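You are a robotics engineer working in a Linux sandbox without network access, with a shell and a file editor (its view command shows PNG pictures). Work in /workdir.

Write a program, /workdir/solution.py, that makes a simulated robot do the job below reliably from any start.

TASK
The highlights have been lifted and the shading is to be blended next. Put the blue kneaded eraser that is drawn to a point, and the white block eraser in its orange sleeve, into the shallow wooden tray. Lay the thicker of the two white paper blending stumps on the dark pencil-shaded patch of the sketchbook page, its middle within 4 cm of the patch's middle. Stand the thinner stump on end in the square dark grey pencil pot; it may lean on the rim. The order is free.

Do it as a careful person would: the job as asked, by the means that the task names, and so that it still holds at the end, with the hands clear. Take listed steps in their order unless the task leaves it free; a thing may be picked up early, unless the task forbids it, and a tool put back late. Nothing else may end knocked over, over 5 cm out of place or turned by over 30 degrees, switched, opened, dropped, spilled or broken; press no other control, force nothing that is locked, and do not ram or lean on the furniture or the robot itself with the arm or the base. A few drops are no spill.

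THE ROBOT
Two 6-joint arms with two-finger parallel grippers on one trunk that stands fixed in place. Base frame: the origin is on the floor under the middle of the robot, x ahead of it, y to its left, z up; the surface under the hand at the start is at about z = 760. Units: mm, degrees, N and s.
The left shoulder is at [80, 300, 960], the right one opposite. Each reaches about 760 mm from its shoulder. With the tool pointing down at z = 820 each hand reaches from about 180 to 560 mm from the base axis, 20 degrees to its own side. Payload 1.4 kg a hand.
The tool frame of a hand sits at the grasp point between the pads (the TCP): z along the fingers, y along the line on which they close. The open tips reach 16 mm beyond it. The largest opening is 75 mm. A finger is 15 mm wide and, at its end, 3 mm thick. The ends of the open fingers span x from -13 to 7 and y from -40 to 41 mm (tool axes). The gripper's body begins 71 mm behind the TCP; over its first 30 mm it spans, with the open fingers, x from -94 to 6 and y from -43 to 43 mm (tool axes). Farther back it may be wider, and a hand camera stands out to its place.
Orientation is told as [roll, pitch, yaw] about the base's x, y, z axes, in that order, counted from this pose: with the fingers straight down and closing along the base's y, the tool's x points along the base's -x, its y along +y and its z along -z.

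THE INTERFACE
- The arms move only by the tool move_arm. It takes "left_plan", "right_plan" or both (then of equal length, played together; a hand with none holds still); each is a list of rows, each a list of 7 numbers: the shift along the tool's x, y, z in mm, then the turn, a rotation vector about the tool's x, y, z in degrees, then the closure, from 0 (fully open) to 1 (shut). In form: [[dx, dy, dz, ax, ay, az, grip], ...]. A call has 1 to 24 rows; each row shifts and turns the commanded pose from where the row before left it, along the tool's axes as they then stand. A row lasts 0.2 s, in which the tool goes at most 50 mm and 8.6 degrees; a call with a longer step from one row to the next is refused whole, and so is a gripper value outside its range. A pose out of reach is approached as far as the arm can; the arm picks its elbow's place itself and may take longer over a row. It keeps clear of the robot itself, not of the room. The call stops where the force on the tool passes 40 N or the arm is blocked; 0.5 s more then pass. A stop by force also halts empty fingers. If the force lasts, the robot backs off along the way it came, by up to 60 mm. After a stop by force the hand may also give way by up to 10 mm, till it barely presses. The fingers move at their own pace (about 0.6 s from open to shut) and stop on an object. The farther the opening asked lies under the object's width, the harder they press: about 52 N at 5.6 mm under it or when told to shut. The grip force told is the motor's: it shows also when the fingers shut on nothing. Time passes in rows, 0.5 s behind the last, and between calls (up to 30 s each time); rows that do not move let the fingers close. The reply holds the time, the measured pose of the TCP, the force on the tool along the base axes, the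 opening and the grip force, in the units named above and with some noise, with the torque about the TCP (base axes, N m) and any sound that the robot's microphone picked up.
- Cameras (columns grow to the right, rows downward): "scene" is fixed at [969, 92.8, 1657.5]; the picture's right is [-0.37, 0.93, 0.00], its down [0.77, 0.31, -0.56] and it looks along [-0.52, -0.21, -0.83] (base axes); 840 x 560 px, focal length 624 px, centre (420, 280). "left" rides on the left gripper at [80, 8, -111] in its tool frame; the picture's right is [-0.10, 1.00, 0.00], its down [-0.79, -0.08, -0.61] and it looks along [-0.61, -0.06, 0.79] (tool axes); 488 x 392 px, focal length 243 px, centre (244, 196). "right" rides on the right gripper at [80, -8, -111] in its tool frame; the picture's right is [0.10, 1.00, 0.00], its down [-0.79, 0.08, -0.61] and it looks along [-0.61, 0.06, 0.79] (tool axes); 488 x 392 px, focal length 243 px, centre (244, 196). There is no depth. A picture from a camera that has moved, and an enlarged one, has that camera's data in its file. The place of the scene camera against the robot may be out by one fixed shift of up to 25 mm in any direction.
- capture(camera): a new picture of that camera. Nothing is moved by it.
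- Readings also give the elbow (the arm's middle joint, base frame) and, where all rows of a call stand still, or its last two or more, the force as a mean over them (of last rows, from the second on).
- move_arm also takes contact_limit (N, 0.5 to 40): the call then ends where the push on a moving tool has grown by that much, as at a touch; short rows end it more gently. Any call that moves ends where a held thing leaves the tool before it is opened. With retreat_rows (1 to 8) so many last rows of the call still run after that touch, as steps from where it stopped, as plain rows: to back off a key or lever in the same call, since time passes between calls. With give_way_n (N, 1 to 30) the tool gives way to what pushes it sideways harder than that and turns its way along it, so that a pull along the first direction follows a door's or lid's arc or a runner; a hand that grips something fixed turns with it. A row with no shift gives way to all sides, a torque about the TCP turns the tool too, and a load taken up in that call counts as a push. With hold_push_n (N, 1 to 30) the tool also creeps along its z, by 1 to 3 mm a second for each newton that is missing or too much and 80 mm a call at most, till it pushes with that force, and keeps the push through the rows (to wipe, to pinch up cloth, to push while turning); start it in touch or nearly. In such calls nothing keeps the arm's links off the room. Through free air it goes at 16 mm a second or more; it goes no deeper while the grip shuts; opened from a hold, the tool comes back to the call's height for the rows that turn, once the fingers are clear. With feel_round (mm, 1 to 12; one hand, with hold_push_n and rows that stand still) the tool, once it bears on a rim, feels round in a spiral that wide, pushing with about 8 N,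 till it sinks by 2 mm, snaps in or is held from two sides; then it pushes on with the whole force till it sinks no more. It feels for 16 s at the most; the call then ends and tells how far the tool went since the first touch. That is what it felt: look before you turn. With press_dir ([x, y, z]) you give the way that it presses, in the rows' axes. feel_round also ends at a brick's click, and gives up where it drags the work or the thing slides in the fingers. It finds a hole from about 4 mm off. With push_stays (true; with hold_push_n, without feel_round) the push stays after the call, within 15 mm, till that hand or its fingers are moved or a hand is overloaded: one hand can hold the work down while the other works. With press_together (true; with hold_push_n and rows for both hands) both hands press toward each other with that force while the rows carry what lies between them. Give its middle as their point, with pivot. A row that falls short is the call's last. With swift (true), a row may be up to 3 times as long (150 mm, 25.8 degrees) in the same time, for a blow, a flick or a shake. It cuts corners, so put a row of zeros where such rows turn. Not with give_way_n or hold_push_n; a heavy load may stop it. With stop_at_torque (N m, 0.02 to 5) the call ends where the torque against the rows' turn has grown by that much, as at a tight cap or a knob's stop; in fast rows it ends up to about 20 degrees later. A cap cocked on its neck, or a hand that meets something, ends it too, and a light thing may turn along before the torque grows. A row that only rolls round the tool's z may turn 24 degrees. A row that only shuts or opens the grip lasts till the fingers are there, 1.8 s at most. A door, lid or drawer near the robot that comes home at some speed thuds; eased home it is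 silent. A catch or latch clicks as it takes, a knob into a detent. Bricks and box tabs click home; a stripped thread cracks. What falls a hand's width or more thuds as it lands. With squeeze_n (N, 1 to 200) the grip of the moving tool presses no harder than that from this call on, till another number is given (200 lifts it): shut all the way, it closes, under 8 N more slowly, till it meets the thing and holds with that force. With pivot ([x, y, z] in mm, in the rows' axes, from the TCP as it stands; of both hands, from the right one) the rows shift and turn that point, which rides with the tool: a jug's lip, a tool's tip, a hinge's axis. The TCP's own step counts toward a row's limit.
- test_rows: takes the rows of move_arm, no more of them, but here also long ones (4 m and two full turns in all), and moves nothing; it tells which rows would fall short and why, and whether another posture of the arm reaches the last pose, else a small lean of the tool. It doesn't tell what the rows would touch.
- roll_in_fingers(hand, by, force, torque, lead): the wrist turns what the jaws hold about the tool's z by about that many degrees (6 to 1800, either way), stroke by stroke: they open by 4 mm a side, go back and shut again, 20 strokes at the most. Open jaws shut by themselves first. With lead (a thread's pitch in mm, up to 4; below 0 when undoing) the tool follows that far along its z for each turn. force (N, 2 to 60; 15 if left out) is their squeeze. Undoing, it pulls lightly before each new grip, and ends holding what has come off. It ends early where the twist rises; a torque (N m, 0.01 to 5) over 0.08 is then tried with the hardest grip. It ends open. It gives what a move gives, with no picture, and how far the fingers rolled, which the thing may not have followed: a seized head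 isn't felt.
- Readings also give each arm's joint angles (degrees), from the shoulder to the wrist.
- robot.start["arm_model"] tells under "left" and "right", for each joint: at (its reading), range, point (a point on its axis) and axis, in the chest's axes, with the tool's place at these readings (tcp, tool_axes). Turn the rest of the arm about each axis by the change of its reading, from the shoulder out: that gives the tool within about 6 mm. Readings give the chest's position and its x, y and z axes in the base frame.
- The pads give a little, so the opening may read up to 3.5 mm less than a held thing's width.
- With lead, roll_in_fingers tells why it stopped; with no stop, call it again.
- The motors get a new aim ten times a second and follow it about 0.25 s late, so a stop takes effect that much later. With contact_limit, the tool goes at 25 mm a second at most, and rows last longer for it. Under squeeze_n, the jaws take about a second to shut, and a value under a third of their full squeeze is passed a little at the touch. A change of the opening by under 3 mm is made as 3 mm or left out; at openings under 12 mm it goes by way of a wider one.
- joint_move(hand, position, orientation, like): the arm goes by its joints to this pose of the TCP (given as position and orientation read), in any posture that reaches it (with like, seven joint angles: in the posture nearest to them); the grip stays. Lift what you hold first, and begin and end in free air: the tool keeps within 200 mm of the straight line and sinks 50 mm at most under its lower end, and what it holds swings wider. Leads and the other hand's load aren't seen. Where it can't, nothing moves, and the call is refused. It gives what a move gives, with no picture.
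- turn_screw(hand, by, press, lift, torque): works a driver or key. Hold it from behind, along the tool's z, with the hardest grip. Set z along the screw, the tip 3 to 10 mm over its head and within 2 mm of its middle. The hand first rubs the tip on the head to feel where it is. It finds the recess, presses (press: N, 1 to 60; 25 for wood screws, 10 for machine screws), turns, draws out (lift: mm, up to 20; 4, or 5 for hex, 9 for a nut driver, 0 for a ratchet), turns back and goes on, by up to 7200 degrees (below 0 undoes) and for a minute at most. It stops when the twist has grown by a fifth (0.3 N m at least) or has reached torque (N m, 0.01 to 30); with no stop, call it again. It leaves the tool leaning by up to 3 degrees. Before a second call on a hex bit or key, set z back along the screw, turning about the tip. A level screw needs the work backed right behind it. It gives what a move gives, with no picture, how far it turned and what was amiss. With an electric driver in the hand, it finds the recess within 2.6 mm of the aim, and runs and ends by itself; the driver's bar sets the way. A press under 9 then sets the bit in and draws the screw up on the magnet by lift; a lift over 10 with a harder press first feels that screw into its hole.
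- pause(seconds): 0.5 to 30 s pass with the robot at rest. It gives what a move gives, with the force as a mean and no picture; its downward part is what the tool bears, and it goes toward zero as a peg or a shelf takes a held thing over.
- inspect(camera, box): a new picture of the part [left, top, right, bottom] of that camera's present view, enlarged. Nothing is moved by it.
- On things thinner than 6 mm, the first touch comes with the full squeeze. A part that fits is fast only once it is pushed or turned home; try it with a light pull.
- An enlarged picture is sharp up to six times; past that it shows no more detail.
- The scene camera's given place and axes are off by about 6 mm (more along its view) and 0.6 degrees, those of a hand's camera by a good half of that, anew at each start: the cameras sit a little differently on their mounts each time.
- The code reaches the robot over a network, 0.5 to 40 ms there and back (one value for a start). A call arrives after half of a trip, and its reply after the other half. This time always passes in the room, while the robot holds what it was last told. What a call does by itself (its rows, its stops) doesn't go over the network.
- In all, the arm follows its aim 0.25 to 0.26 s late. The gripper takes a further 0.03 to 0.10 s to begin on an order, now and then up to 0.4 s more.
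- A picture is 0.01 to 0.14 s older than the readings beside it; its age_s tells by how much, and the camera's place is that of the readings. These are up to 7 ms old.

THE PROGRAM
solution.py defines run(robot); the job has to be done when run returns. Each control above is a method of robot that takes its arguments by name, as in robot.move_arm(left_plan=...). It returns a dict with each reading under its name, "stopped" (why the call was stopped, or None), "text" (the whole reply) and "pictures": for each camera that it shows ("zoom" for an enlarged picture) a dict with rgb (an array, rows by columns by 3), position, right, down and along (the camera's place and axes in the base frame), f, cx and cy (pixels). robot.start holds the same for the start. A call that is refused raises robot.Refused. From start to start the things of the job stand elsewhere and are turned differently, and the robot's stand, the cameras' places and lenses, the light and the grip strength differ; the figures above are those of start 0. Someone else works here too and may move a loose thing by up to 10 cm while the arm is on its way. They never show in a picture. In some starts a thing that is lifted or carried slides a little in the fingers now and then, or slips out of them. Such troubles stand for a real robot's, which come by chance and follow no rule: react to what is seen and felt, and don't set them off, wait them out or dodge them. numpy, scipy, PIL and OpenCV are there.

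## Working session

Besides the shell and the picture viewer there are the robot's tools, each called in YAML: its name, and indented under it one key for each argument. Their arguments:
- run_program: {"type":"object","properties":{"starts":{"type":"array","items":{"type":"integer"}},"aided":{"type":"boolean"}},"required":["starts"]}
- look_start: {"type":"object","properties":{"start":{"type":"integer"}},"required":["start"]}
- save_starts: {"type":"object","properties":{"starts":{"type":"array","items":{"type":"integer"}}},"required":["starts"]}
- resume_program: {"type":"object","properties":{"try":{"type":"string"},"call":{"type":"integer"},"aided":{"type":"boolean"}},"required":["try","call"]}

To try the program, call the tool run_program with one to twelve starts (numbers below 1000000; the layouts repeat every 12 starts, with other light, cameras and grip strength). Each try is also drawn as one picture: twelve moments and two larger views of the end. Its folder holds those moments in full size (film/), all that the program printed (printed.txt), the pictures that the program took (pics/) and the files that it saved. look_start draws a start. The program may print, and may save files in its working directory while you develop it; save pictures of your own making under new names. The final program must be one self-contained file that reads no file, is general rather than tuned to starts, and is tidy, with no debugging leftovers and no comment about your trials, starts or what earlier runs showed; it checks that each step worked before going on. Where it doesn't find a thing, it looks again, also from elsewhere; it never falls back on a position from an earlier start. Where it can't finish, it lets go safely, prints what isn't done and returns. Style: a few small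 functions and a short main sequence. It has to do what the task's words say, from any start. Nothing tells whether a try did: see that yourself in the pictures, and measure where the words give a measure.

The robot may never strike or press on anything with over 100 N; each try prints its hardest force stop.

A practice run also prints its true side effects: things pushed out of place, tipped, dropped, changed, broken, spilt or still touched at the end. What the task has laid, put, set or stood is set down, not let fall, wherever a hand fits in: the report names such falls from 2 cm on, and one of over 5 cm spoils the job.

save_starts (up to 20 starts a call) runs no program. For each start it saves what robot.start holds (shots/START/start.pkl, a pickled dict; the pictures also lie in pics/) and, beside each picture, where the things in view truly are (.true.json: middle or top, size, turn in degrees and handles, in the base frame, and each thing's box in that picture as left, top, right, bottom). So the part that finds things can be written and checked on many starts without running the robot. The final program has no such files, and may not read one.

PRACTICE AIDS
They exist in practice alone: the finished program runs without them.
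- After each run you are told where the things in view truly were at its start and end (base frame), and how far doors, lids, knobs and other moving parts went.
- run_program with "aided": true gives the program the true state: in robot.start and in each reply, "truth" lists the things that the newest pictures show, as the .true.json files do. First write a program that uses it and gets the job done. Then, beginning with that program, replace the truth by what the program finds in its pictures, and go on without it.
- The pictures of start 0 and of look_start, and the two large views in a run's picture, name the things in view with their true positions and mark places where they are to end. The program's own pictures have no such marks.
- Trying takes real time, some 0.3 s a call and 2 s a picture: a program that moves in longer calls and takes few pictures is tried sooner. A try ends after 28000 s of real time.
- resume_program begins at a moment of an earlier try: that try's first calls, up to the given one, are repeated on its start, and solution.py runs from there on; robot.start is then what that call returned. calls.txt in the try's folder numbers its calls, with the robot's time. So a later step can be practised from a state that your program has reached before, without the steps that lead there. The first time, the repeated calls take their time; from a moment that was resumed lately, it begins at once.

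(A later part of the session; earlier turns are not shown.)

View /workdir/v/a.png

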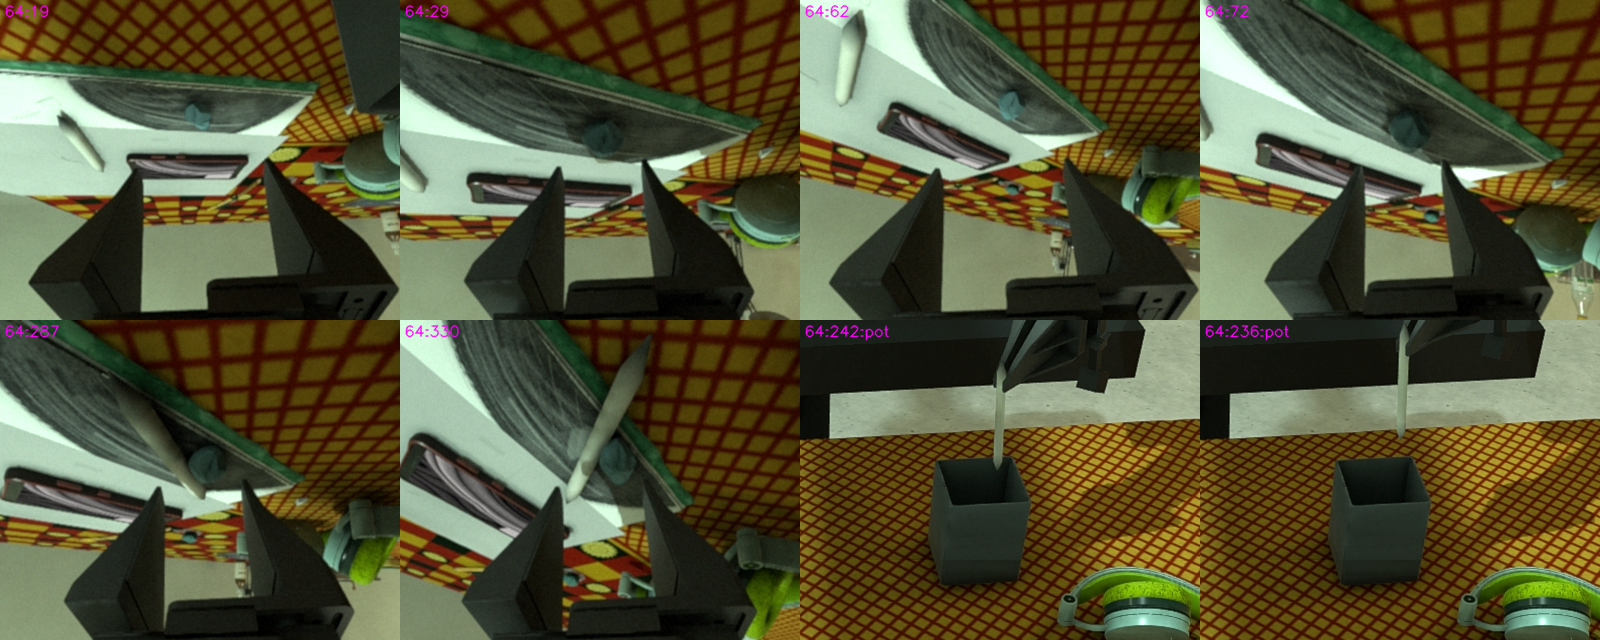

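```bash
cd /workdir && wc -l parts/* && cat parts/a_head* parts/b_sight*
```

```text
   90 parts/a_head.py
  346 parts/b_sight.py
  100 parts/c_arm.py
  112 parts/d_plan.py
  157 parts/e_hand.py
  128 parts/f_desk.py
  193 parts/g_main.py
   20 parts/x_aided.py
    8 parts/x_collect.py
   60 parts/x_dev.py
   24 parts/x_fake.py
   28 parts/x_fault.py
 1266 total
"""Tidy a drawing desk: both erasers into the tray, the thick blending stump onto
the shaded patch, the thin one upright into the pencil pot.

Things are found by fitting their known shapes to pictures: first in the scene
camera, then in the hand's camera as the hand comes near. Heights are found by
touch. Lengths are in mm and angles in degrees, in the base frame.
"""
from collections import namedtuple
from contextlib import suppress
from dataclasses import dataclass, replace
from itertools import product

import cv2
import numpy as np
from scipy.spatial import Delaunay
from scipy.spatial.transform import Rotation

TABLE = 760.0
FLOOR = TABLE + 3  # between the cloth and the page or the tray's bottom
DESK = np.array([500.0, 0.0, TABLE])  # the middle of what the arms can reach
UP = np.array([0.0, 0.0, 1.0])
TOOL_DOWN = np.diag([-1.0, 1.0, -1.0])

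# Length, width and height of the things of the job.
SIZES = {
    "kneaded eraser": (46, 25, 17),
    "block eraser": (58, 22, 13),
    "thick stump": (145, 12, 12),
    "thin stump": (130, 8, 8),
    "tray": (190, 110, 18),
    "pot": (78, 78, 98),
    "patch": (195, 70, 5),
    "headphones": (190, 190, 85),
}
GOALS = {"kneaded eraser": "tray", "block eraser": "tray", "thick stump": "patch", "thin stump": "pot"}


class Setback(Exception):
    """A step did not work; the job goes on from a fresh look."""


@dataclass
class Thing:
    name: str
    xy: np.ndarray
    yaw: float
    score: float = 0.0
    floor: float = FLOOR  # the height of what it lies on

    @property
    def size(self):
        return SIZES[self.name]

    @property
    def axis(self):
        return heading(self.yaw)

    def at(self, z):
        return np.append(self.xy, z)

    def local(self, points):
        """Offsets of points from the middle, along and across the thing."""
        return (np.asarray(points)[..., :2] - self.xy) @ turn(UP * self.yaw)[:2, :2]

    def corners(self, bottom, top):
        half = np.array(self.size[:2]) / 2
        return np.array([self.at(z) + turn(UP * self.yaw) @ [*half * signs, 0]
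                         for z in (bottom, top) for signs in product((-1, 1), repeat=2)])


def turn(vector):
    return Rotation.from_rotvec(vector, degrees=True).as_matrix()


def turn_vector(matrix):
    return Rotation.from_matrix(matrix).as_rotvec(degrees=True)


def heading(yaw):
    return np.array([np.cos(np.radians(yaw)), np.sin(np.radians(yaw)), 0.0])


def norm(vector):
    return np.linalg.norm(vector, axis=-1)


def dot(a, b):
    return np.sum(a * b, axis=-1)


# ---------------------------------------------------------------- reading pictures

Colour = namedtuple("Colour", "light red blue")  # logarithms of blue, of red / green and of blue / red


class View:
    """A picture whose colours can be read at points of the room."""

    def __init__(self, picture, tint):
        self.origin = np.array(picture["position"], "f4")
        right, down, along = (np.array(picture[key]) for key in ("right", "down", "along"))
        self.lens = np.column_stack([picture["f"] * right + picture["cx"] * along,
                                     picture["f"] * down + picture["cy"] * along, along]).astype("f4")
        rgb = cv2.GaussianBlur(picture["rgb"].astype("f4"), (0, 0), 1) / tint
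        red, green, blue = cv2.split(np.log(rgb / np.percentile(rgb[..., 1], 90) + 0.025))
        self.layers = np.array([blue, red - green, blue - red], "f4")
        self.layers[:, [0, -1], :] = self.layers[:, :, [0, -1]] = np.nan

    def pixels(self, points):
        rays = (points.astype("f4") - self.origin) @ self.lens
        return (rays[..., :2] / np.maximum(rays[..., 2:], 1)).astype("i4")

    def hide(self, corners):
        """Blank out a convex body and what lies behind it."""
        mask = cv2.fillConvexPoly(np.zeros(self.layers.shape[1:], "u1"), cv2.convexHull(self.pixels(corners)), 1)
        self.layers[:, cv2.dilate(mask, np.ones((7, 7))) > 0] = np.nan

    def colours(self, points):
        _, rows, columns = self.layers.shape
        column, row = np.moveaxis(self.pixels(points), -1, 0)
        index = row.clip(0, rows - 1) * columns + column.clip(0, columns - 1)
        return Colour(*self.layers.reshape(3, -1).take(index, 1))

    def prober(self, middles, axis, rounded):
        """A reader of colours at offsets (along, across, up) from each of the middles.

        For a rounded thing, across is taken square to the line of sight.
        """
        side = np.cross(self.origin - middles if rounded else UP, axis).reshape(-1, 1, 3)
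        side, middles = (side / norm(side)[..., None]).astype("f4"), middles[:, None].astype("f4")

        def probe(*offsets):
            along, across, up = (np.float32(o).reshape(-1, 1) for o in np.broadcast_arrays(*offsets))
            return self.colours(middles + np.float32(along * axis + up * UP) + across * side)

        return probe


def tint_of(picture):
    """The colour that white paper has in this light."""
    rgb = cv2.blur(picture["rgb"], (5, 5)).reshape(-1, 3).astype("f4")
    rgb = rgb[(rgb.min(1) > 0.6 * rgb.max(1)) & (rgb.max(1) < 250)]
    white = np.median(rgb[rgb.min(1) >= np.percentile(rgb.min(1), 85)], 0)
    return white / white[1]


def matched_tint(picture, scene, tint):
    """The colour of white in another camera, from the grey things that it shows as well as the scene camera."""
    points = square(DESK, 600, 6)
    own, known = View(picture, tint).colours(points), View(scene, tint).colours(points)
    both = np.all([(abs(c.red) < 0.3) & (abs(c.blue) < 0.5) & (c.light > -1.3) for c in (own, known)], 0)
    if both.sum() < 50:
        return tint
    red, blue = np.median((own.red - known.red)[both]), np.median((own.blue - known.blue)[both])
    return tint * np.exp([red, 0, red + blue])


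def ramp(value, none, full):
    """Evidence that grows from 0 to 1 as the value goes from `none` to `full`."""
    return np.clip((value - none) / (full - none), 0, 1)


def within(value, low, high, soft):
    return ramp(np.minimum(value - low, high - value), -soft, soft)


def share(evidence, parts=1):
    """The mean of evidence, multiplied over its parts. What is out of sight counts for a little over half."""
    evidence = np.where(np.isnan(evidence), 0.65, evidence)
    return evidence.reshape(len(evidence), parts, -1).mean(-1).prod(-1)


def grey(colour):
    return within(colour.red, -0.15, 0.22, 0.05) * within(colour.blue, -0.55, 0.25, 0.1)


def pale(colour):
    return grey(colour) * ramp(colour.light, -1.8, -1.4) * ramp(colour.red + colour.blue, 0.14, 0.06)


def dark(colour):
    return within(colour.red, -0.2, 0.3, 0.05) * within(colour.blue, -0.85, 0.3, 0.1) * ramp(colour.light, -0.4, -0.8)


def teal(colour):
    return within(colour.red, -0.42, -0.14, 0.04) * within(colour.blue, 0.07, 0.55, 0.04)


def wood(colour, glare=0.0):
    return within(colour.red, 0.16 - glare / 3, 0.48, 0.04) * within(colour.blue, -1.15, glare - 0.42, 0.08)


def lime(colour):
    return ramp(colour.red, 0, -0.1) * ramp(colour.blue, -0.5, -0.8)


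def cloth(colour):
    return ramp(colour.blue, -1.0, -1.2)


# ---------------------------------------------------------------- how the things look

def oval(length, width, count=20):
    angles = np.linspace(0, 2 * np.pi, count, endpoint=False) - np.pi / 4
    return length / 2 * np.cos(angles), width / 2 * np.sin(angles)


def frame(length, width, count=24):
    along, across = oval(2, 2, count)
    reach = np.maximum(abs(along), abs(across))
    return length / 2 * along / reach, width / 2 * across / reach


def ridge(probe, along, width, up):
    """Evidence of a pale rod: lighter than the shade along its sides, and of another tint than what lies beside it."""
    core, evidence, shaded = probe(along, 0, up), 1, 0
    for side in (-1, 1):
        flank, rim, halo, beside = (probe(along, side * (width / 2 + out), up) for out in (-2, 1, 3, 5))
        shade, tint = core.light - np.minimum(rim.light, halo.light), beside.blue - core.blue
        lighter, tinted = ramp(shade, 0.03, 0.13), np.maximum(ramp(tint, 0, 0.04), ramp(tint, -0.02, -0.12))
        evidence = evidence * grey(flank) * (0.8 * np.maximum(lighter, tinted) + 0.2 * np.minimum(lighter, tinted))
        shaded = np.maximum(shaded, ramp(shade, 0.06, 0.16))
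    return evidence * shaded * pale(core)


def stump_likeness(probe, length, width, height):
    """A pale rod that ends in slim, darker tips."""
    def slim(along):
        core, sides = probe(along, 0, height / 2), [probe(along, across, height / 2) for across in (-8, 8)]
        return grey(core) * np.minimum(*[np.maximum(ramp(side.light - core.light, 0.02, 0.12),
                                                    ramp(core.blue - side.blue, 0.15, 0.4)) for side in sides])

    ends = np.repeat([-1, 1], 2)
    shaft = ridge(probe, np.linspace(-1, 1, 14) * (length / 2 - 1.6 * width), width, height / 2)
    neck, tip, beyond = (ends * (length / 2 + np.tile(out, 2)) for out in ((-24, -30), (-4, -7), (6, 12)))
    necks, tips = probe(neck, 0, height / 2), probe(tip, 0, height / 2)
    darker = 0.6 * grey(tips) * ramp(necks.light - tips.light, 0.05, 0.3)
    return (share(shaft, 2) * (0.35 + 0.65 * share(np.maximum(slim(tip), darker)))
            * (0.5 + 0.5 * share(1 - np.maximum(slim(beyond), ridge(probe, beyond, width, height / 2)))))


def kneaded_likeness(probe, length, width, height):
    """A teal drop whose point lies along its axis."""
    def drop(out):
        along, across = oval(length + out, width + out)
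        return probe(along, across * (1 - 0.7 * along / (length + out)), height / 2)

    inside = drop(-11)
    strength = share(within(inside.red, -0.38, -0.19, 0.03))
    return share(teal(inside), 4) * share(1 - teal(drop(13)), 2) * (0.6 + 0.4 * strength)


def block_likeness(probe, length, width, height):
    """A white end, an orange sleeve with light lettering, and a white strip. Glare may turn the sleeve grey."""
    end = probe(np.tile([12, 25], 4), np.repeat([-7.5, -3, 3, 7.5], 2), height)
    around = probe(np.tile([17, 34], 4), [-17, -8, -14, -3, 14, 3, 17, 8], height)
    along = np.linspace(-21, 4, 7)
    sleeve, beside = (probe(np.tile(along, 2), np.repeat([-across, across], 7), height) for across in (7.5, 19))
    orange = (ramp(sleeve.red - end.red.mean(-1, keepdims=True), 0.04, 0.12) * ramp(sleeve.red, 0.75, 0.65)
              * ramp(end.blue.mean(-1, keepdims=True) - sleeve.blue, 0.0, 0.15))
    glaring = 0.9 * grey(sleeve) * np.maximum(cloth(beside), wood(beside))
    letters = probe(along, 0, height).light.mean(-1) - sleeve.light.reshape(-1, 2, 7).mean(-1).max(-1)
    strip = grey(probe(-27.5, [-7, 0, 7], height))
    return (share(pale(end)) ** 2 * share(np.fmax(orange, glaring), 2) * (0.5 + 0.5 * share(ramp(letters, 0.03, 0.13)))
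            * (0.6 + 0.4 * share(strip)) * (0.4 + 0.6 * share(ramp(end.light - around.light, 0.05, 0.4))))


def tray_likeness(probe, length, width, height):
    """Wood that ends on all four sides, with no cloth showing inside."""
    def ring(out):
        return probe(*frame(length + out, width + out, 32), height)

    rim = np.nan_to_num(np.fmax(wood(ring(-6), 0.1), wood(ring(-20), 0.1)), nan=0.9)
    outside = np.nan_to_num(1 - wood(ring(15)), nan=0.8)
    inside = np.nan_to_num(1 - cloth(ring(-42)), nan=1)
    return np.sqrt(share(rim * outside * inside, 4) * share(np.fmax(wood(ring(-42), 0.2), wood(ring(-80), 0.2))))


def pot_likeness(probe, length, width, height):
    """A dark grey box with a darker hollow, among things of other colours."""
    rim, hollow = probe(*frame(length - 3, width - 3), height), probe(*frame(length - 16, width - 16), height)
    base = probe(*frame(length - 10, width - 10), 4)
    outside = sum(share(1 - dark(probe(*frame(length + 14, width + 14), up))) for up in (0, height))
    return (share(dark(rim)) * share(dark(base)) * share(dark(hollow))
            * share(ramp(rim.light - hollow.light, 0.03, 0.15)) * np.minimum(1, np.sqrt(outside)))


def patch_likeness(probe, length, width, height):
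    """A dark half oval on the light page, whose straight side, on its left, is the page's edge."""
    angles, left = np.radians(np.linspace(8, 172, 21)), 0.38 * width
    inside, outside = (probe((length / 2 + out) * np.cos(angles),
                             left - np.minimum((width + 10 + out) * np.sin(angles), width + out), height)
                       for out in (-7, 6))
    along = np.linspace(-0.4, 0.4, 9) * length
    straight, edge = probe(along, left - 7, height), probe(along, left + 7, height)
    return (share(grey(inside) * pale(outside) * ramp(outside.light - inside.light, 0.1, 0.4), 3)
            * share(grey(straight)) * (0.4 + 0.6 * share(1 - grey(edge))))


def headphones_likeness(probe, length, width, height):
    along, across = np.meshgrid(*[np.linspace(-55, 55, 9)] * 2)
    return ramp(np.nan_to_num(lime(probe(along, across, height / 2))).mean(-1), 0, 0.3)


def cream_rod(probe, along):
    """Evidence of the thin stump in the air, where the cloth's glow tints it."""
    core = probe(along, 0, 0)
    evidence = within(core.red, 0.03, 0.26, 0.04) * within(core.blue, -0.55, 0, 0.05)
    for side in (-1, 1):
        flank, beside = probe(along, 2 * side, 0), probe(along, 7 * side, 0)
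        contrast = np.maximum((core.light - beside.light) / 3, abs(core.blue - beside.blue))
        evidence = evidence * ramp(core.light - flank.light, 0.5, 0.25) * ramp(contrast, 0.04, 0.12)
    return evidence


def foot_likeness(probe):
    """A shaft that begins a little way from the point, which is too slim and dim to count."""
    shaft = np.linspace(15, 81, 12)
    return (share(cream_rod(probe, shaft), 3) * share(ramp(probe(shaft, 0, 0).light, -2.4, -0.6))
            * (0.2 + 0.8 * share(1 - cream_rod(probe, [7, 3, -1, -5]))))


def stump_middle(probe, length, width, height):
    core, ring = probe(0, 0, height / 2), probe(*oval(width + 3, width + 3, 8), height / 2)
    return pale(core) * ramp(core.light - ring.light, 0.08, 0.16)


# For each thing: its likeness, the least score that counts, a quick test for its middle,
# the step of the search, and the turn after which it looks the same.
Look = namedtuple("Look", "likeness least sieve spacing period")
LOOKS = {
    "kneaded eraser": Look(kneaded_likeness, 0.75, lambda probe, *size: teal(probe(0, 0, 8)), 3, 360),
    "block eraser": Look(block_likeness, 0.68, lambda probe, *size: pale(probe(*oval(36, 36), 13)), 3.5, 360),
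    "thick stump": Look(stump_likeness, 0.6, stump_middle, 3, 180),
    "thin stump": Look(stump_likeness, 0.55, stump_middle, 2.5, 180),
    "tray": Look(tray_likeness, 0.53, lambda probe, *size: wood(probe(*oval(80, 80), 4), 0.2), 7, 180),
    "pot": Look(pot_likeness, 0.45, lambda probe, *size: dark(probe(0, 0, 50)), 6, 90),
    "patch": Look(patch_likeness, 0.42, lambda probe, *size: grey(probe(*oval(50, 50), 5)), 9, 360),
    "headphones": Look(headphones_likeness, 0.4, lambda probe, *size: lime(probe(*oval(70, 70), 40)), 16, 1),
}


def square(middle, reach, spacing):
    offsets = np.arange(-int(reach / spacing), int(reach / spacing) + 1) * spacing
    return middle + np.stack(np.meshgrid(offsets, offsets, 0), -1).reshape(-1, 3)


def table_outline(view):
    """The outline round the table's cloth, drawn out to the far side, where the picture may end early."""
    points = square(DESK, 800, 4)
    side = int(np.sqrt(len(points)))
    seen = np.nan_to_num(cloth(view.colours(points))).reshape(side, side) > 0.5
    seen = cv2.morphologyEx(cv2.medianBlur(seen.astype("u1"), 3), cv2.MORPH_OPEN, np.ones((7, 7)))
    points = points[cv2.dilate(seen, np.ones((5, 5))).ravel() > 0, :2]
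    return Delaunay(cv2.convexHull(np.vstack([points, points + [400, 0]]).astype("f4"))[:, 0])


def best_fits(view, name, middles, yaws):
    scores = np.array([LOOKS[name].likeness(view.prober(middles, heading(yaw), "stump" in name), *SIZES[name]) for yaw in yaws])
    return scores.max(0), yaws[scores.argmax(0)]


def find(view, name, middle, reach, count=1, outline=None, yaw=None):
    """The places near a point on a level surface that look most like the thing, the best first."""
    _, _, sieve, spacing, period = LOOKS[name]
    length, width, height = SIZES[name]
    turn_step = min(15, 208 * spacing / length)
    middles = square(middle, reach, spacing)
    if outline is not None:
        middles = middles[outline.find_simplex(middles[:, :2]) >= 0]
    middles = middles[(sieve(view.prober(middles, heading(0), False), *SIZES[name]) > 0.3).any(-1)]
    if not len(middles):
        return []
    yaws = np.arange(0, period, turn_step) if yaw is None else yaw + np.arange(-4, 5) * min(turn_step, 5)
    scores, yaws = best_fits(view, name, middles, yaws)
    found = []
    for _ in range(count + 2):
        best = scores.argmax()
        near = square(middles[best], max(8, 1.5 * spacing), spacing / 4)
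        fine, fine_yaws = best_fits(view, name, near, yaws[best] + np.linspace(-1, 1, 9) * turn_step)
        top = fine >= 0.97 * fine.max()
        found.append(Thing(name, near[top, :2].mean(0), fine_yaws[top].mean(), fine.max(), middle[2]))
        scores[(abs(found[-1].local(middles)) < [length / 2 + 20, width / 2 + 8]).all(-1)] = 0
    return sorted(found, key=lambda thing: -thing.score)[:count]


def sight(view, thing, reach, lenience=1.0, aligned=False):
    """The thing as a view shows it near where it is thought to be (if `aligned`, turned much as thought), or None."""
    found = find(view, thing.name, thing.at(thing.floor), reach, yaw=thing.yaw if aligned else None)
    return turned_like(found[0], thing) if found and found[0].score > LOOKS[thing.name].least * lenience else None


def turned_like(seen, known):
    """The sighting with that of its equal-looking turns which is nearest to the known one."""
    period = LOOKS[seen.name].period
    return replace(seen, yaw=known.yaw + (seen.yaw - known.yaw + period / 2) % period - period / 2)


def recognise(view, known):
    """The thing close to its known place. A hand's camera is not quite where it is read, so the height is fitted too."""
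    def belief(seen):
        return seen.score * np.exp(-((seen.floor - FLOOR) / 40) ** 2 - (norm(seen.xy - known.xy) / 70) ** 2)

    fits = [sight(view, replace(known, floor=FLOOR + lift), 45, 0.7, True) for lift in range(-24, 25, 8)]
    return max(filter(None, fits), key=belief, default=None)


def foot_error(view, foot, axis):
    """How far, across the line of sight, a held stump's lower end is from where it is reckoned to be."""
    line = (foot - view.origin) / norm(foot - view.origin)
    feet = square(foot, 60, 2)
    scores = np.max([foot_likeness(view.prober(feet, turn(line * tilt) @ axis, True)) for tilt in range(-28, 29, 4)], 0)
    scores = scores * (1 - 0.5 * (norm(feet - foot) / 70) ** 2)
    if scores.max() < 0.3:
        return None
    error = feet[(scores > 0.9 * scores.max()) & (norm(feet - feet[scores.argmax()]) < 15)].mean(0) - foot
    return error - dot(error, line) * line


def pot_is_filled(view, pot):
    """Whether a piece of a stump shows in the pot's mouth or over its rim."""
    def in_mouth(probe):
        core, sides = probe([-4, 0, 4], 0, 0), [probe([-4, 0, 4], across, 0) for across in (-8, 8)]
        return share(grey(core) * ramp(core.light - np.maximum(sides[0].light, sides[1].light), 0.3, 0.6))

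    def over_rim(probe):
        along = np.linspace(2, 20, 7)
        return share(cream_rod(probe, along) * ramp(probe(along, 0, 0).light, -2.6, -2.2))

    spots = square(pot.at(TABLE + pot.size[2]), 55, 1.5)
    inset = pot.size[0] / 2 - abs(pot.local(spots)).max(-1)
    leans = [turn(heading(yaw) * 18) @ UP for yaw in range(0, 360, 30)]
    return (max(in_mouth(view.prober(spots[inset > 9], heading(yaw), True)).max() for yaw in range(0, 180, 15)) > 0.8
            or max(over_rim(view.prober(spots[(inset > 2) & (inset < 12)], lean, True)).max() for lean in leans) > 0.8)
```

```bash
cd /workdir && cat parts/c_arm* parts/d_plan*
```

```text
# ---------------------------------------------------------------- the arm's geometry

ARM_FOOT = np.array([60.0, 300.0, 960.0])  # of the left arm; the right one mirrors it
SHOULDER, UPPER_ARM, FOREARM, WRIST = 20.0, 263.9, 252.3, 73.9
FOREARM_KINK = 13.8
TCP_FROM_WRIST = np.array([44.0, 0.0, 166.5])
JOINT_LOW = np.array([-110.0, -60.0, 28.0, -88.0, 2.0, -118.0])
JOINT_HIGH = np.array([110.0, 118.0, 165.0, 88.0, 178.0, 118.0])
TRUNK_FRONT, TRUNK_TOP = 145.0, 860.0
MIRROR = {"left": np.array([1, 1, 1]), "right": np.array([1, -1, 1])}
FINGERTIP = np.array([-2.0, 0.0, 16.0])


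def joints_for(side, position, axes):
    """The six joint angles for tool poses (arrays of them, too); NaN out of reach."""
    x, z = axes[..., 0] * MIRROR[side], axes[..., 2] * MIRROR[side]
    wrist = (position - axes @ TCP_FROM_WRIST) * MIRROR[side] - ARM_FOOT
    radius = norm(wrist[..., :2])
    out = wrist * [1, 1, 0] / radius[..., None]
    swing = np.arcsin(np.clip(dot(z, np.cross(UP, out)), -1, 1))
    pitch = np.arctan2(dot(z, out), z[..., 2]) % (2 * np.pi)
    hinge = np.sin(pitch)[..., None] * UP - np.cos(pitch)[..., None] * out
    roll = np.arctan2(dot(x, np.cross(z, hinge)), -dot(x, hinge))
    r, h = radius - SHOULDER - WRIST * np.sin(pitch), wrist[..., 2] - WRIST * np.cos(pitch)
    cosine = (r * r + h * h - UPPER_ARM**2 - FOREARM**2) / (2 * UPPER_ARM * FOREARM)
    bend = np.arccos(np.where(abs(cosine) <= 1, cosine, np.nan))
    lift = np.arctan2(r, h) - np.arctan2(FOREARM * np.sin(bend), UPPER_ARM + FOREARM * np.cos(bend))
    angles = [-np.arctan2(out[..., 1], out[..., 0]), lift, bend, pitch - lift - bend, swing, roll]
    return np.degrees(np.stack(angles, -1)) + [0, 0, FOREARM_KINK, -FOREARM_KINK, 90, 0]


def pose_for(side, joints):
    """The tool's position and axes at six joint angles."""
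    out = heading(-joints[0])
    slopes = np.radians(np.cumsum(joints[1:4]) - [0, FOREARM_KINK, 0])
    upper, fore, link = (np.sin(s) * out + np.cos(s) * UP for s in slopes)
    hinge = np.cross(link, np.cross(UP, out))
    z = turn(hinge * (joints[4] - 90)) @ link
    x = turn(-z * joints[5]) @ -hinge
    wrist = ARM_FOOT + SHOULDER * out + UPPER_ARM * upper + FOREARM * fore + WRIST * link
    x, z, wrist = x * MIRROR[side], z * MIRROR[side], wrist * MIRROR[side]
    axes = np.column_stack([x, np.cross(z, x), z])
    return wrist + axes @ TCP_FROM_WRIST, axes


def joint_room(side, position, axes):
    """Degrees left to the nearest joint limit, where 1.5 mm of reach count as one; negative where there are none."""
    joints = joints_for(side, position, axes)
    span, longest = ((UPPER_ARM + FOREARM) * np.cos(np.radians(elbow - FOREARM_KINK) / 2)
                     for elbow in (joints[..., 2], JOINT_LOW[2]))
    room = np.minimum(joints - JOINT_LOW, JOINT_HIGH - joints).min(-1)
    return np.nan_to_num(np.minimum(room, (longest - span) / 1.5), nan=-99)


def hull(gap):
    """Points on the outside of the hand in tool axes: (fingers, everything behind them)."""
    fingers = [(x, s * (gap / 2 + 3 + 0.25 * (16 - z)), z)
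               for z, back in ((16, -9), (0, -25), (-16, -42), (-33, -60))
               for x in np.linspace(back, 5, 3) for s in (-1, 1)]
    wide = max(45, gap / 2 + 25)
    body = list(product(np.linspace(-94, 6, 5), (-wide, 0, wide), (-52, -90)))
    wrist = list(product((-76, -44, -12), (-32, 32), (-125, -165, -200)))
    camera = list(product((45, 70, 96), (-20, 20), (-110, -135)))
    return np.array(fingers), np.array(body + wrist + camera, float)


def silhouette(gap):
    """The corners, in tool axes, of what the hand hides from its own camera: two fingers and the body."""
    finger = ((5, 16, 2), (-9, 16, 2), (5, -30, 13), (-60, -33, 8), (5, -52, 24), (-90, -52, 24))
    fingers = [[(x, side * (gap / 2 + out), z) for x, z, thickness in finger for out in (0, thickness)] for side in (-1, 1)]
    return [np.array(part) for part in (*fingers, list(product((-94, 6), (-50, 50), (-55, -100))))]


def distance_to(thing, points):
    """How far points lie from a thing; of the tray only the rim counts."""
    beyond = abs(thing.local(points)) - np.array(thing.size[:2]) / 2
    aside = norm(np.maximum(beyond, 0)) + np.minimum(beyond.max(-1), 0)
    aside = abs(aside) if thing.name == "tray" else aside
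    above = points[..., 2] - TABLE - thing.size[2]
    return np.hypot(np.maximum(aside, 0), np.maximum(above, 0)) + np.minimum(np.maximum(aside, above), 0)


def crowding(room):
    """A cost for the room, in mm, that is left to the nearest obstacle."""
    return 3 * np.clip(1 - room / 30, 0, 1) ** 2


def strain(side, position, axes, gap, obstacles):
    """A cost for tool poses that grows near joint limits, obstacles and the trunk."""
    fingers, body = (position[..., None, :] + part @ np.swapaxes(axes, -1, -2) for part in hull(gap))
    off_trunk = np.maximum(body[..., 0] - TRUNK_FRONT, body[..., 2] - TRUNK_TOP)
    room = np.minimum(body[..., 2] - TABLE - 15, off_trunk - 10).min(-1)
    for thing in obstacles:
        room = np.minimum(room, distance_to(thing, body).min(-1))
        room = np.minimum(room, distance_to(thing, fingers).min(-1) + 6)
    slack = joint_room(side, position, axes)
    cost = crowding(room) + 2 * np.clip(1 - slack / 20, 0, 1) ** 2
    return np.where((room > 4) & (slack > 3), cost, np.inf)


# ---------------------------------------------------------------- choosing how to grip and set down

GRIP_SHIFTS = {"kneaded eraser": (-4,), "block eraser": (0, -10, 10),
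               "thick stump": (0, -20, 20, -38, 38, -50, 50), "thin stump": (0, -20, 20, -42, 42)}
SPARE_GAP = 24.0  # the fingers come down this much wider than the thing
LOOK_HEIGHT = 105.0
CARRY_HEIGHT = 50.0
POT_APPROACH = 154.0  # the stump's foot starts this far above the pot's floor


@dataclass
class Grip:
    """A way to take a lying thing from above, closing across it."""
    side: str
    shift: float  # of the fingertips along the thing, from its middle
    flip: float   # 0: the camera is on the side that the thing's axis points to; 180: opposite
    lean: float   # along the thing, fingertips away from the camera
    roll: float   # about the thing

    def pose(self, thing):
        """The tool's pose with the lower fingertip on the floor under the thing."""
        axes = (turn(UP * (thing.yaw + self.flip + 180)) @ turn([self.roll, 0, 0])
                @ turn([0, -self.lean, 0]) @ TOOL_DOWN)
        half_gap = (thing.size[1] + SPARE_GAP) / 2
        tips = thing.at(thing.floor + 7 * abs(axes[2, 0]) + half_gap * abs(axes[2, 1])) + self.shift * thing.axis
        return tips - axes @ FINGERTIP, axes

    def look_pose(self, thing):
        """A pose above, from which the hand's camera sees the whole thing."""
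        position, axes = replace(self, shift=self.shift / 3).pose(thing)
        back = -axes[:, 2] if self.lean > 0 else UP
        return position + LOOK_HEIGHT * back, axes


def held_at(position, axes, thing):
    """A lying thing's middle and axes, told in the frame of the tool that grips it."""
    return (thing.at(thing.floor + thing.size[2] / 2) - position) @ axes, axes.T @ turn(UP * thing.yaw)


def lying_places(thing, spots, obstacles):
    """Middles, axes and costs for a thing that lies at one of the spots (xy, yaw, cost)."""
    xy, yaws, costs = map(np.array, zip(*spots))
    middles = np.column_stack([xy, np.full(len(xy), FLOOR + thing.size[2] / 2)])
    frames = turn(np.outer(yaws, UP))
    points = middles[:, None] + np.linspace(-0.5, 0.5, 7)[:, None] * thing.size[0] * frames[:, None, :, 0]
    return middles, frames, costs + sum(crowding(distance_to(other, points).min(-1)) for other in obstacles)


def goal_places(thing, goal, obstacles):
    """Places on the patch's middle or in either half of the tray, best along it."""
    alongs, askew = ((0,), 2.0) if goal.name == "patch" else ((-38, 38), 0.3)
    return lying_places(thing, [(goal.xy + along * goal.axis[:2], goal.yaw + spin, askew * np.sin(np.radians(spin)) ** 2)
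                                for along, spin in product(alongs, range(0, 360, 15))], obstacles)


def standing_places(thing, pot, eye):
    """Places for a stump on either end in the pot's middle, leaning to a corner and not seen end on by the scene camera."""
    line = (eye - pot.at(TABLE + 100)) / norm(eye - pot.at(TABLE + 100))
    places = []
    for corner, (tilt, cost) in product(pot.yaw + np.arange(45, 360, 90), ((12, 0.0), (16, 0.8))):
        lean = turn(heading(corner + 90) * tilt)
        cost += 1.5 * ramp(norm(np.cross(line, lean @ UP)), 0.4, 0.1)
        places += [(pot.at(FLOOR) + lean @ UP * thing.size[0] / 2, lean @ turn(UP * spin) @ turn([0, end, 0]), cost)
                   for end, spin in product((90, -90), range(0, 360, 10))]
    return tuple(map(np.array, zip(*places)))


def best_place(side, held, places, rise, obstacles, like=None):
    """The cheapest tool pose that puts the held thing in one of the places: (cost, position, axes)."""
    middles, frames, costs = places
    axes = frames @ held[1].T
    positions = middles - axes @ held[0]
    able = joint_room(side, positions, axes) > 3
    if able.any():
        positions, axes = positions[able], axes[able]
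        costs = (costs[able] + strain(side, positions, axes, 30, obstacles)
                 + 0.5 * strain(side, positions + rise * UP, axes, 30, obstacles))
        if like is not None:
            costs += norm(turn_vector(like.T @ axes)) / 300
        best = np.argmin(costs)
        if np.isfinite(costs[best]):
            return costs[best], positions[best], axes[best]
    return np.inf, None, None


def choose_grip(thing, places, rise, obstacles, failed=(), anywhere=False):
    """The grip, of either hand, that best serves taking the thing and setting it down: (cost, grip).

    Grips like those that have failed cost more. With `anywhere`, the thing counts as lying wherever it is easy to take.
    """
    leans = (0, 10, -10, 20, 30, 40, 46) + ((-18, -25) if thing.name == "thin stump" else ())
    gap = thing.size[1] + SPARE_GAP
    ranked = []
    for values in product(MIRROR, GRIP_SHIFTS[thing.name], (0, 180), leans, (0, -6, 6, -12, 12)):
        grip = Grip(*values)
        cost = (grip.lean / 30) ** 2 + (grip.roll / 7) ** 2 + (grip.shift / 45) ** 2
        cost += 0.5 * sum((other.side, other.flip, other.lean) == (grip.side, grip.flip, grip.lean) for other in failed)
        if not anywhere:
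            position, axes = grip.pose(thing)
            stations = np.array([position, position + CARRY_HEIGHT * UP, grip.look_pose(thing)[0]])
            cost += strain(grip.side, stations, axes[None], gap, obstacles) @ [1, 0.25, 0.25]
        ranked.append((cost, grip))
    best_cost, best = np.inf, None
    for cost, grip in sorted(ranked, key=lambda entry: entry[0]):
        if cost >= best_cost:
            break
        cost += best_place(grip.side, held_at(*grip.pose(thing), thing), places, rise, obstacles)[0]
        if cost < best_cost:
            best_cost, best = cost, grip
    return best_cost, best
```

```bash
cd /workdir && cat parts/e_hand* parts/f_desk*
```

```text
# ---------------------------------------------------------------- moving a hand

OPEN_GAP = 75.0
FRICTION_LAG = np.array([0.12, 0.6, 0.25, 0.25, 0.15, 0.2])  # degrees that each joint trails its aim
TOUCH_RANGE = 32.0  # how far from the reckoned height a surface may be felt
PARK_JOINTS = np.array([-66.0, 20.0, 80.0, 70.0, 90.0, 0.0])

Load = namedtuple("Load", "held points source")  # how a thing sits in the hand, and the pose that took it


class Hand:
    """One arm. Its joints are soft, so it keeps the commanded pose (aim) beside the one it reads."""

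    def __init__(self, robot, side, tint):
        self.robot, self.side = robot, side
        self.tint = matched_tint(robot.start["pictures"][side], robot.start["pictures"]["scene"], tint)
        self.closure = 0.0
        self.load = None
        self.note(robot.start)
        self.aim = self.position, self.axes

    def note(self, reply):
        self.position = np.array(reply[f"{self.side}_position"])
        angles = reply[f"{self.side}_orientation"]
        self.axes = Rotation.from_euler("xyz", angles, degrees=True).as_matrix() @ TOOL_DOWN
        self.joints = np.delete(reply[f"{self.side}_joint angles"], 2)
        self.gap = reply[f"{self.side}_finger_gap"]

    def view(self):
        view = View(self.robot.capture(camera=self.side)["pictures"][self.side], self.tint)
        for part in silhouette(self.gap):
            view.hide(self.position + part @ self.axes.T)
        return view

    def play(self, rows, **options):
        for first in range(0, len(rows), 24):
            plan = [[*map(float, row), self.closure] for row in rows[first:first + 24]]
            try:
                reply = self.robot.move_arm(**{f"{self.side}_plan": plan}, **options)
            except self.robot.Refused as refusal:
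                reply = {**self.robot.pause(seconds=0.5), "stopped": str(refusal)}
            self.note(reply)
            if reply["stopped"] or (self.load and self.gap < 2):
                self.aim = self.position, self.axes
                raise Setback(reply["stopped"] or "it slipped from the fingers")

    def follow(self, poses, stride=30.0):
        """Go through the poses in straight lines, by at most `stride` mm a row."""
        rows = []
        for position, axes in poses:
            shift, spin = position - self.aim[0], turn_vector(self.aim[1].T @ axes)
            count = int(max(1, np.ceil(norm(shift) / stride), np.ceil(norm(spin) / 8)))
            rows += [[*shift @ self.aim[1] @ turn(spin * i / count) / count, *spin / count] for i in range(count)]
            self.aim = position, axes
        self.play(rows)

    def set_gap(self, gap, **options):
        self.closure = float(np.clip(1 - gap / OPEN_GAP, 0, 1))
        self.play([np.zeros(6)] * 4, **options)

    def shut(self):
        """Close till the fingers stand still, which takes a while with a light squeeze."""
        gap = np.inf
        while gap - self.gap > 1:
            gap = self.gap
            self.set_gap(0)

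    def travel(self, position, axes, obstacles=()):
        """Swing to a pose by the joints, high when empty and low over the table when laden."""
        start, goal = self.joints, joints_for(self.side, position, axes)
        if np.isnan(goal).any():
            raise Setback("a pose is out of reach")
        points = np.vstack([*hull(self.gap), *(self.load.points if self.load else ())])
        lowest = TABLE + (40 if self.load else 150)
        margins = [(other, 45 if other.size[2] > 50 else 20) for other in obstacles]
        poses = []
        for joints in np.linspace(start, goal, 2 + int(abs(goal - start).max() / 4)):
            for _ in range(90):
                pose = pose_for(self.side, joints)
                placed = pose[0] + points @ pose[1].T
                if placed[:, 2].min() > lowest and all(distance_to(o, placed).min() > margin for o, margin in margins):
                    break
                joints[1] -= 0.5
            poses.append(pose)
        self.follow(poses + [(position, axes)], 45.0)

    def reach(self, position, axes, stride=10.0):
        """Go to a pose close by, leading each joint by what its friction holds it back."""
        goal, lead = joints_for(self.side, position, axes), joints_for(self.side, *self.aim) - self.joints
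        if np.isnan(goal).any():
            raise Setback("a pose is out of reach")
        way = np.sign(goal - self.joints) * (abs(goal - self.joints) > 0.1)
        lead = np.nan_to_num(lead)
        lead = np.where(way == 0, lead, way * np.maximum(way * lead, FRICTION_LAG))
        self.follow([pose_for(self.side, goal + lead)], stride)

    def lower_to(self, position, axes):
        """Come down to a pose in free air, the last bit in a move of its own."""
        if self.position[2] > position[2] + 15 or norm((position - self.position)[:2]) > 4:
            self.reach(position + 8 * UP, axes)
        self.reach(position, axes)

    def touch_down(self, position, axes):
        """Sink towards a pose, and past it if need be, till the hand stops following; then stop pressing."""
        heights = [self.position[2]]
        while len(heights) < 3 or heights[-3] - heights[-1] > 1.5:
            if heights[-1] < position[2] - TOUCH_RANGE:
                raise Setback("the hand felt nothing under it")
            self.reach(np.append(position[:2], heights[-1] - 3.5), axes)
            heights.append(self.position[2])
        lead = np.nan_to_num(joints_for(self.side, *self.aim) - self.joints)
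        self.follow([pose_for(self.side, self.joints + np.clip(lead, -FRICTION_LAG, FRICTION_LAG))])
        if heights[-1] > position[2] + TOUCH_RANGE:
            raise Setback("the hand met something on its way down")

    def touch_along(self, position, axes, ray, onward=0.0):
        """Touch down at a pose that is known only to lie along a camera's ray; returns how far it was out.

        The height that is felt tells where on the ray it is. The hand ends there, shifted by `onward`.
        """
        self.touch_down(position, axes)
        error = ray * (self.position[2] - position[2]) / ray[2]
        position = position + error + onward
        if norm(position - self.position) > 6:
            self.rise(10)
            self.lower_to(position + 8 * UP, axes)
            self.touch_down(position, axes)
        return error

    def rise(self, height):
        """Go straight up as far as the arm can, and from there on back towards the robot as well."""
        inward = -heading(-self.joints[0]) * MIRROR[self.side]
        for slant in (0.0, 0.3, 0.6, 1.0):
            position = self.position + height * (UP + slant * inward)
            if joint_room(self.side, position, self.axes) > -2:
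                break
        self.reach(position, self.axes)

    def let_go(self):
        """Open slowly, so that nothing is flicked or rolled, and lift the hand clear."""
        self.load, gap = None, self.gap
        self.set_gap(gap + 8)
        self.set_gap(max(gap, 6) + 21)
        self.rise(110)

    def set_down(self, position, axes, obstacles):
        self.travel(position + CARRY_HEIGHT * UP, axes, obstacles)
        self.lower_to(position + 28 * UP, axes)
        self.touch_down(position, axes)
        self.let_go()

    def park(self):
        self.closure = 0.0
        if abs(self.joints - PARK_JOINTS).max() > 8:
            self.travel(*pose_for(self.side, PARK_JOINTS))


# ---------------------------------------------------------------- keeping track of the desk

LOOKOUT_JOINTS = [np.array([swing, 12.0, 100.0, 55.0, 90.0, 0.0]) for swing in (-5, 25, 55)]


class Desk:
    """Where the things are, in the frame in which the hands move."""

    def __init__(self, robot):
        self.robot = robot
        self.tint = tint_of(robot.start["pictures"]["scene"])
        self.hands = {side: Hand(robot, side, self.tint) for side in MIRROR}
        self.things, self.view, self.outline = {}, None, None
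        self.laid, self.arrived = set(), set()  # let go at its goal; seen there
        self.surveyed = set()  # placed by the scene camera alone
        self.doubted = []  # sightings that have not led to a grip
        self.tried = {name: [] for name in GOALS}  # grips that have not brought a thing to its goal
        self.shift, self.shifts = np.zeros(2), []  # how far the scene camera is out

    def obstacles(self, name):
        return [thing for thing in self.things.values() if thing.name not in (name, "patch")]

    def overview(self):
        """The scene camera's picture, put together from four enlarged quarters."""
        rows, columns = np.array(self.robot.start["pictures"]["scene"]["rgb"].shape[:2]) // 2
        tiles = [[self.robot.inspect(camera="scene", box=[int(edge) for edge in (left, top, left + columns, top + rows)])
                  ["pictures"]["zoom"] for left in (0, columns)] for top in (0, rows)]
        rgb = np.vstack([np.hstack([tile["rgb"] for tile in row]) for row in tiles])
        return View({**tiles[0][0], "rgb": rgb, "position": tiles[0][0]["position"] + np.append(self.shift, 0)}, self.tint)

    def reframe(self, shift):
        for thing in self.things.values():
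            thing.xy = thing.xy + shift - self.shift
        self.shift = shift

    def settle(self):
        """Go back from what the last posture saw to what all postures agree on."""
        if self.shifts:
            self.reframe(np.median(self.shifts, 0))

    def locate(self, view, name, middle=DESK, reach=400, lenience=1.0):
        """The best sighting of a thing on the table, or None. What is known to be another thing does not count."""
        found = find(view, name, np.append(middle[:2], FLOOR), reach, 4, self.outline)
        if name == "thin stump" and (twin := self.things.get("thick stump")):
            found = [thing for thing in found if (abs(twin.local(thing.xy)) > ([60, 18] if view is self.view else [90, 45])).any()]
        if name in GOALS and (headphones := self.things.get("headphones")):
            found = [thing for thing in found if norm(thing.xy - headphones.xy) > 100]
        for thing in found if view is self.view else ():
            thing.score *= 0.85 ** sum(other.name == name and norm(other.xy - thing.xy) < 40 for other in self.doubted)
        best = max(found, key=lambda thing: thing.score, default=None)
        return best if best and best.score > LOOKS[name].least * lenience else None

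    def at_goal(self, thing):
        goal = self.things.get(GOALS[thing.name])
        if goal is None or goal.name == "pot":
            return False
        if goal.name == "patch":
            return norm(thing.xy - goal.xy) < 27
        return (abs(goal.local(thing.xy)) < np.array(goal.size[:2]) / 2 - 12).all()

    def survey(self):
        """With the arms out of the way, find every thing and see which have arrived."""
        for hand in self.hands.values():
            with suppress(Setback):
                hand.park()
        self.settle()
        self.view = view = self.overview()
        self.outline = table_outline(view)
        self.surveyed = set()
        for name in ("headphones", "tray", "patch", "pot"):
            self.enter(self.locate(view, name))
        pot = self.things.get("pot")
        filled = bool(pot and self.tried["thin stump"] and pot_is_filled(view, pot))
        if pot:
            view.hide(pot.corners(TABLE, TABLE + pot.size[2]))
        for name, goal in GOALS.items():
            self.things.pop(name, None)
            seen = None
            if name in self.laid and goal != "pot":
                seen = sight(view, replace(self.things[goal], name=name, floor=FLOOR), 75, lenience=0.55)
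            if not (seen and self.at_goal(seen)):
                seen = self.locate(view, name, lenience=1.4 if goal == "pot" and filled and name in self.laid else 1)
            self.enter(seen)
        self.arrived = {name for name, goal in GOALS.items()
                        if (self.at_goal(self.things[name]) if name in self.things else goal == "pot" and filled)}

    def enter(self, seen):
        if seen:
            self.things[seen.name] = seen
            self.surveyed.add(seen.name)

    def is_done(self, name):
        """What fell into its place is laid again, unless it is out of the fingers' way in the pot."""
        return name in self.arrived and (name in self.laid or GOALS[name] == "pot")

    def search(self, name):
        """Look over the table with the hands' cameras for a thing that the scene camera does not show."""
        for hand in self.hands.values():
            for joints in LOOKOUT_JOINTS:
                hand.travel(*pose_for(hand.side, joints))
                view = hand.view()
                for other in self.obstacles(name):
                    if other.size[2] > 50:
                        view.hide(other.corners(TABLE, TABLE + other.size[2]))
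                if seen := self.locate(view, name, hand.position, 300):
                    self.things[name] = seen
                    return
            hand.park()
        self.doubted.clear()
        raise Setback(f"the {name} is nowhere to be seen")

    def check(self, hand, name):
        """Look at a thing with a hand's camera; returns the camera's place if the thing is where it was thought."""
        known, view = self.things[name], hand.view()
        near, best = recognise(view, known), self.locate(view, name, known.xy, 130)
        seen = turned_like(best, known) if best and (near is None or best.score > 1.4 * near.score) else near
        if seen is None:
            raise Setback(f"the {name} is not where it was")
        offset = seen.xy - known.xy
        in_place = norm(offset) < (35 if self.shifts else 50) and abs(seen.yaw - known.yaw) < 25
        if in_place and name in self.surveyed and norm(self.shift + offset) < 60:
            self.reframe(self.shift + offset)
            self.shifts.append(self.shift)
        self.surveyed.discard(name)
        self.things[name] = seen
        return view.origin if in_place else None
```

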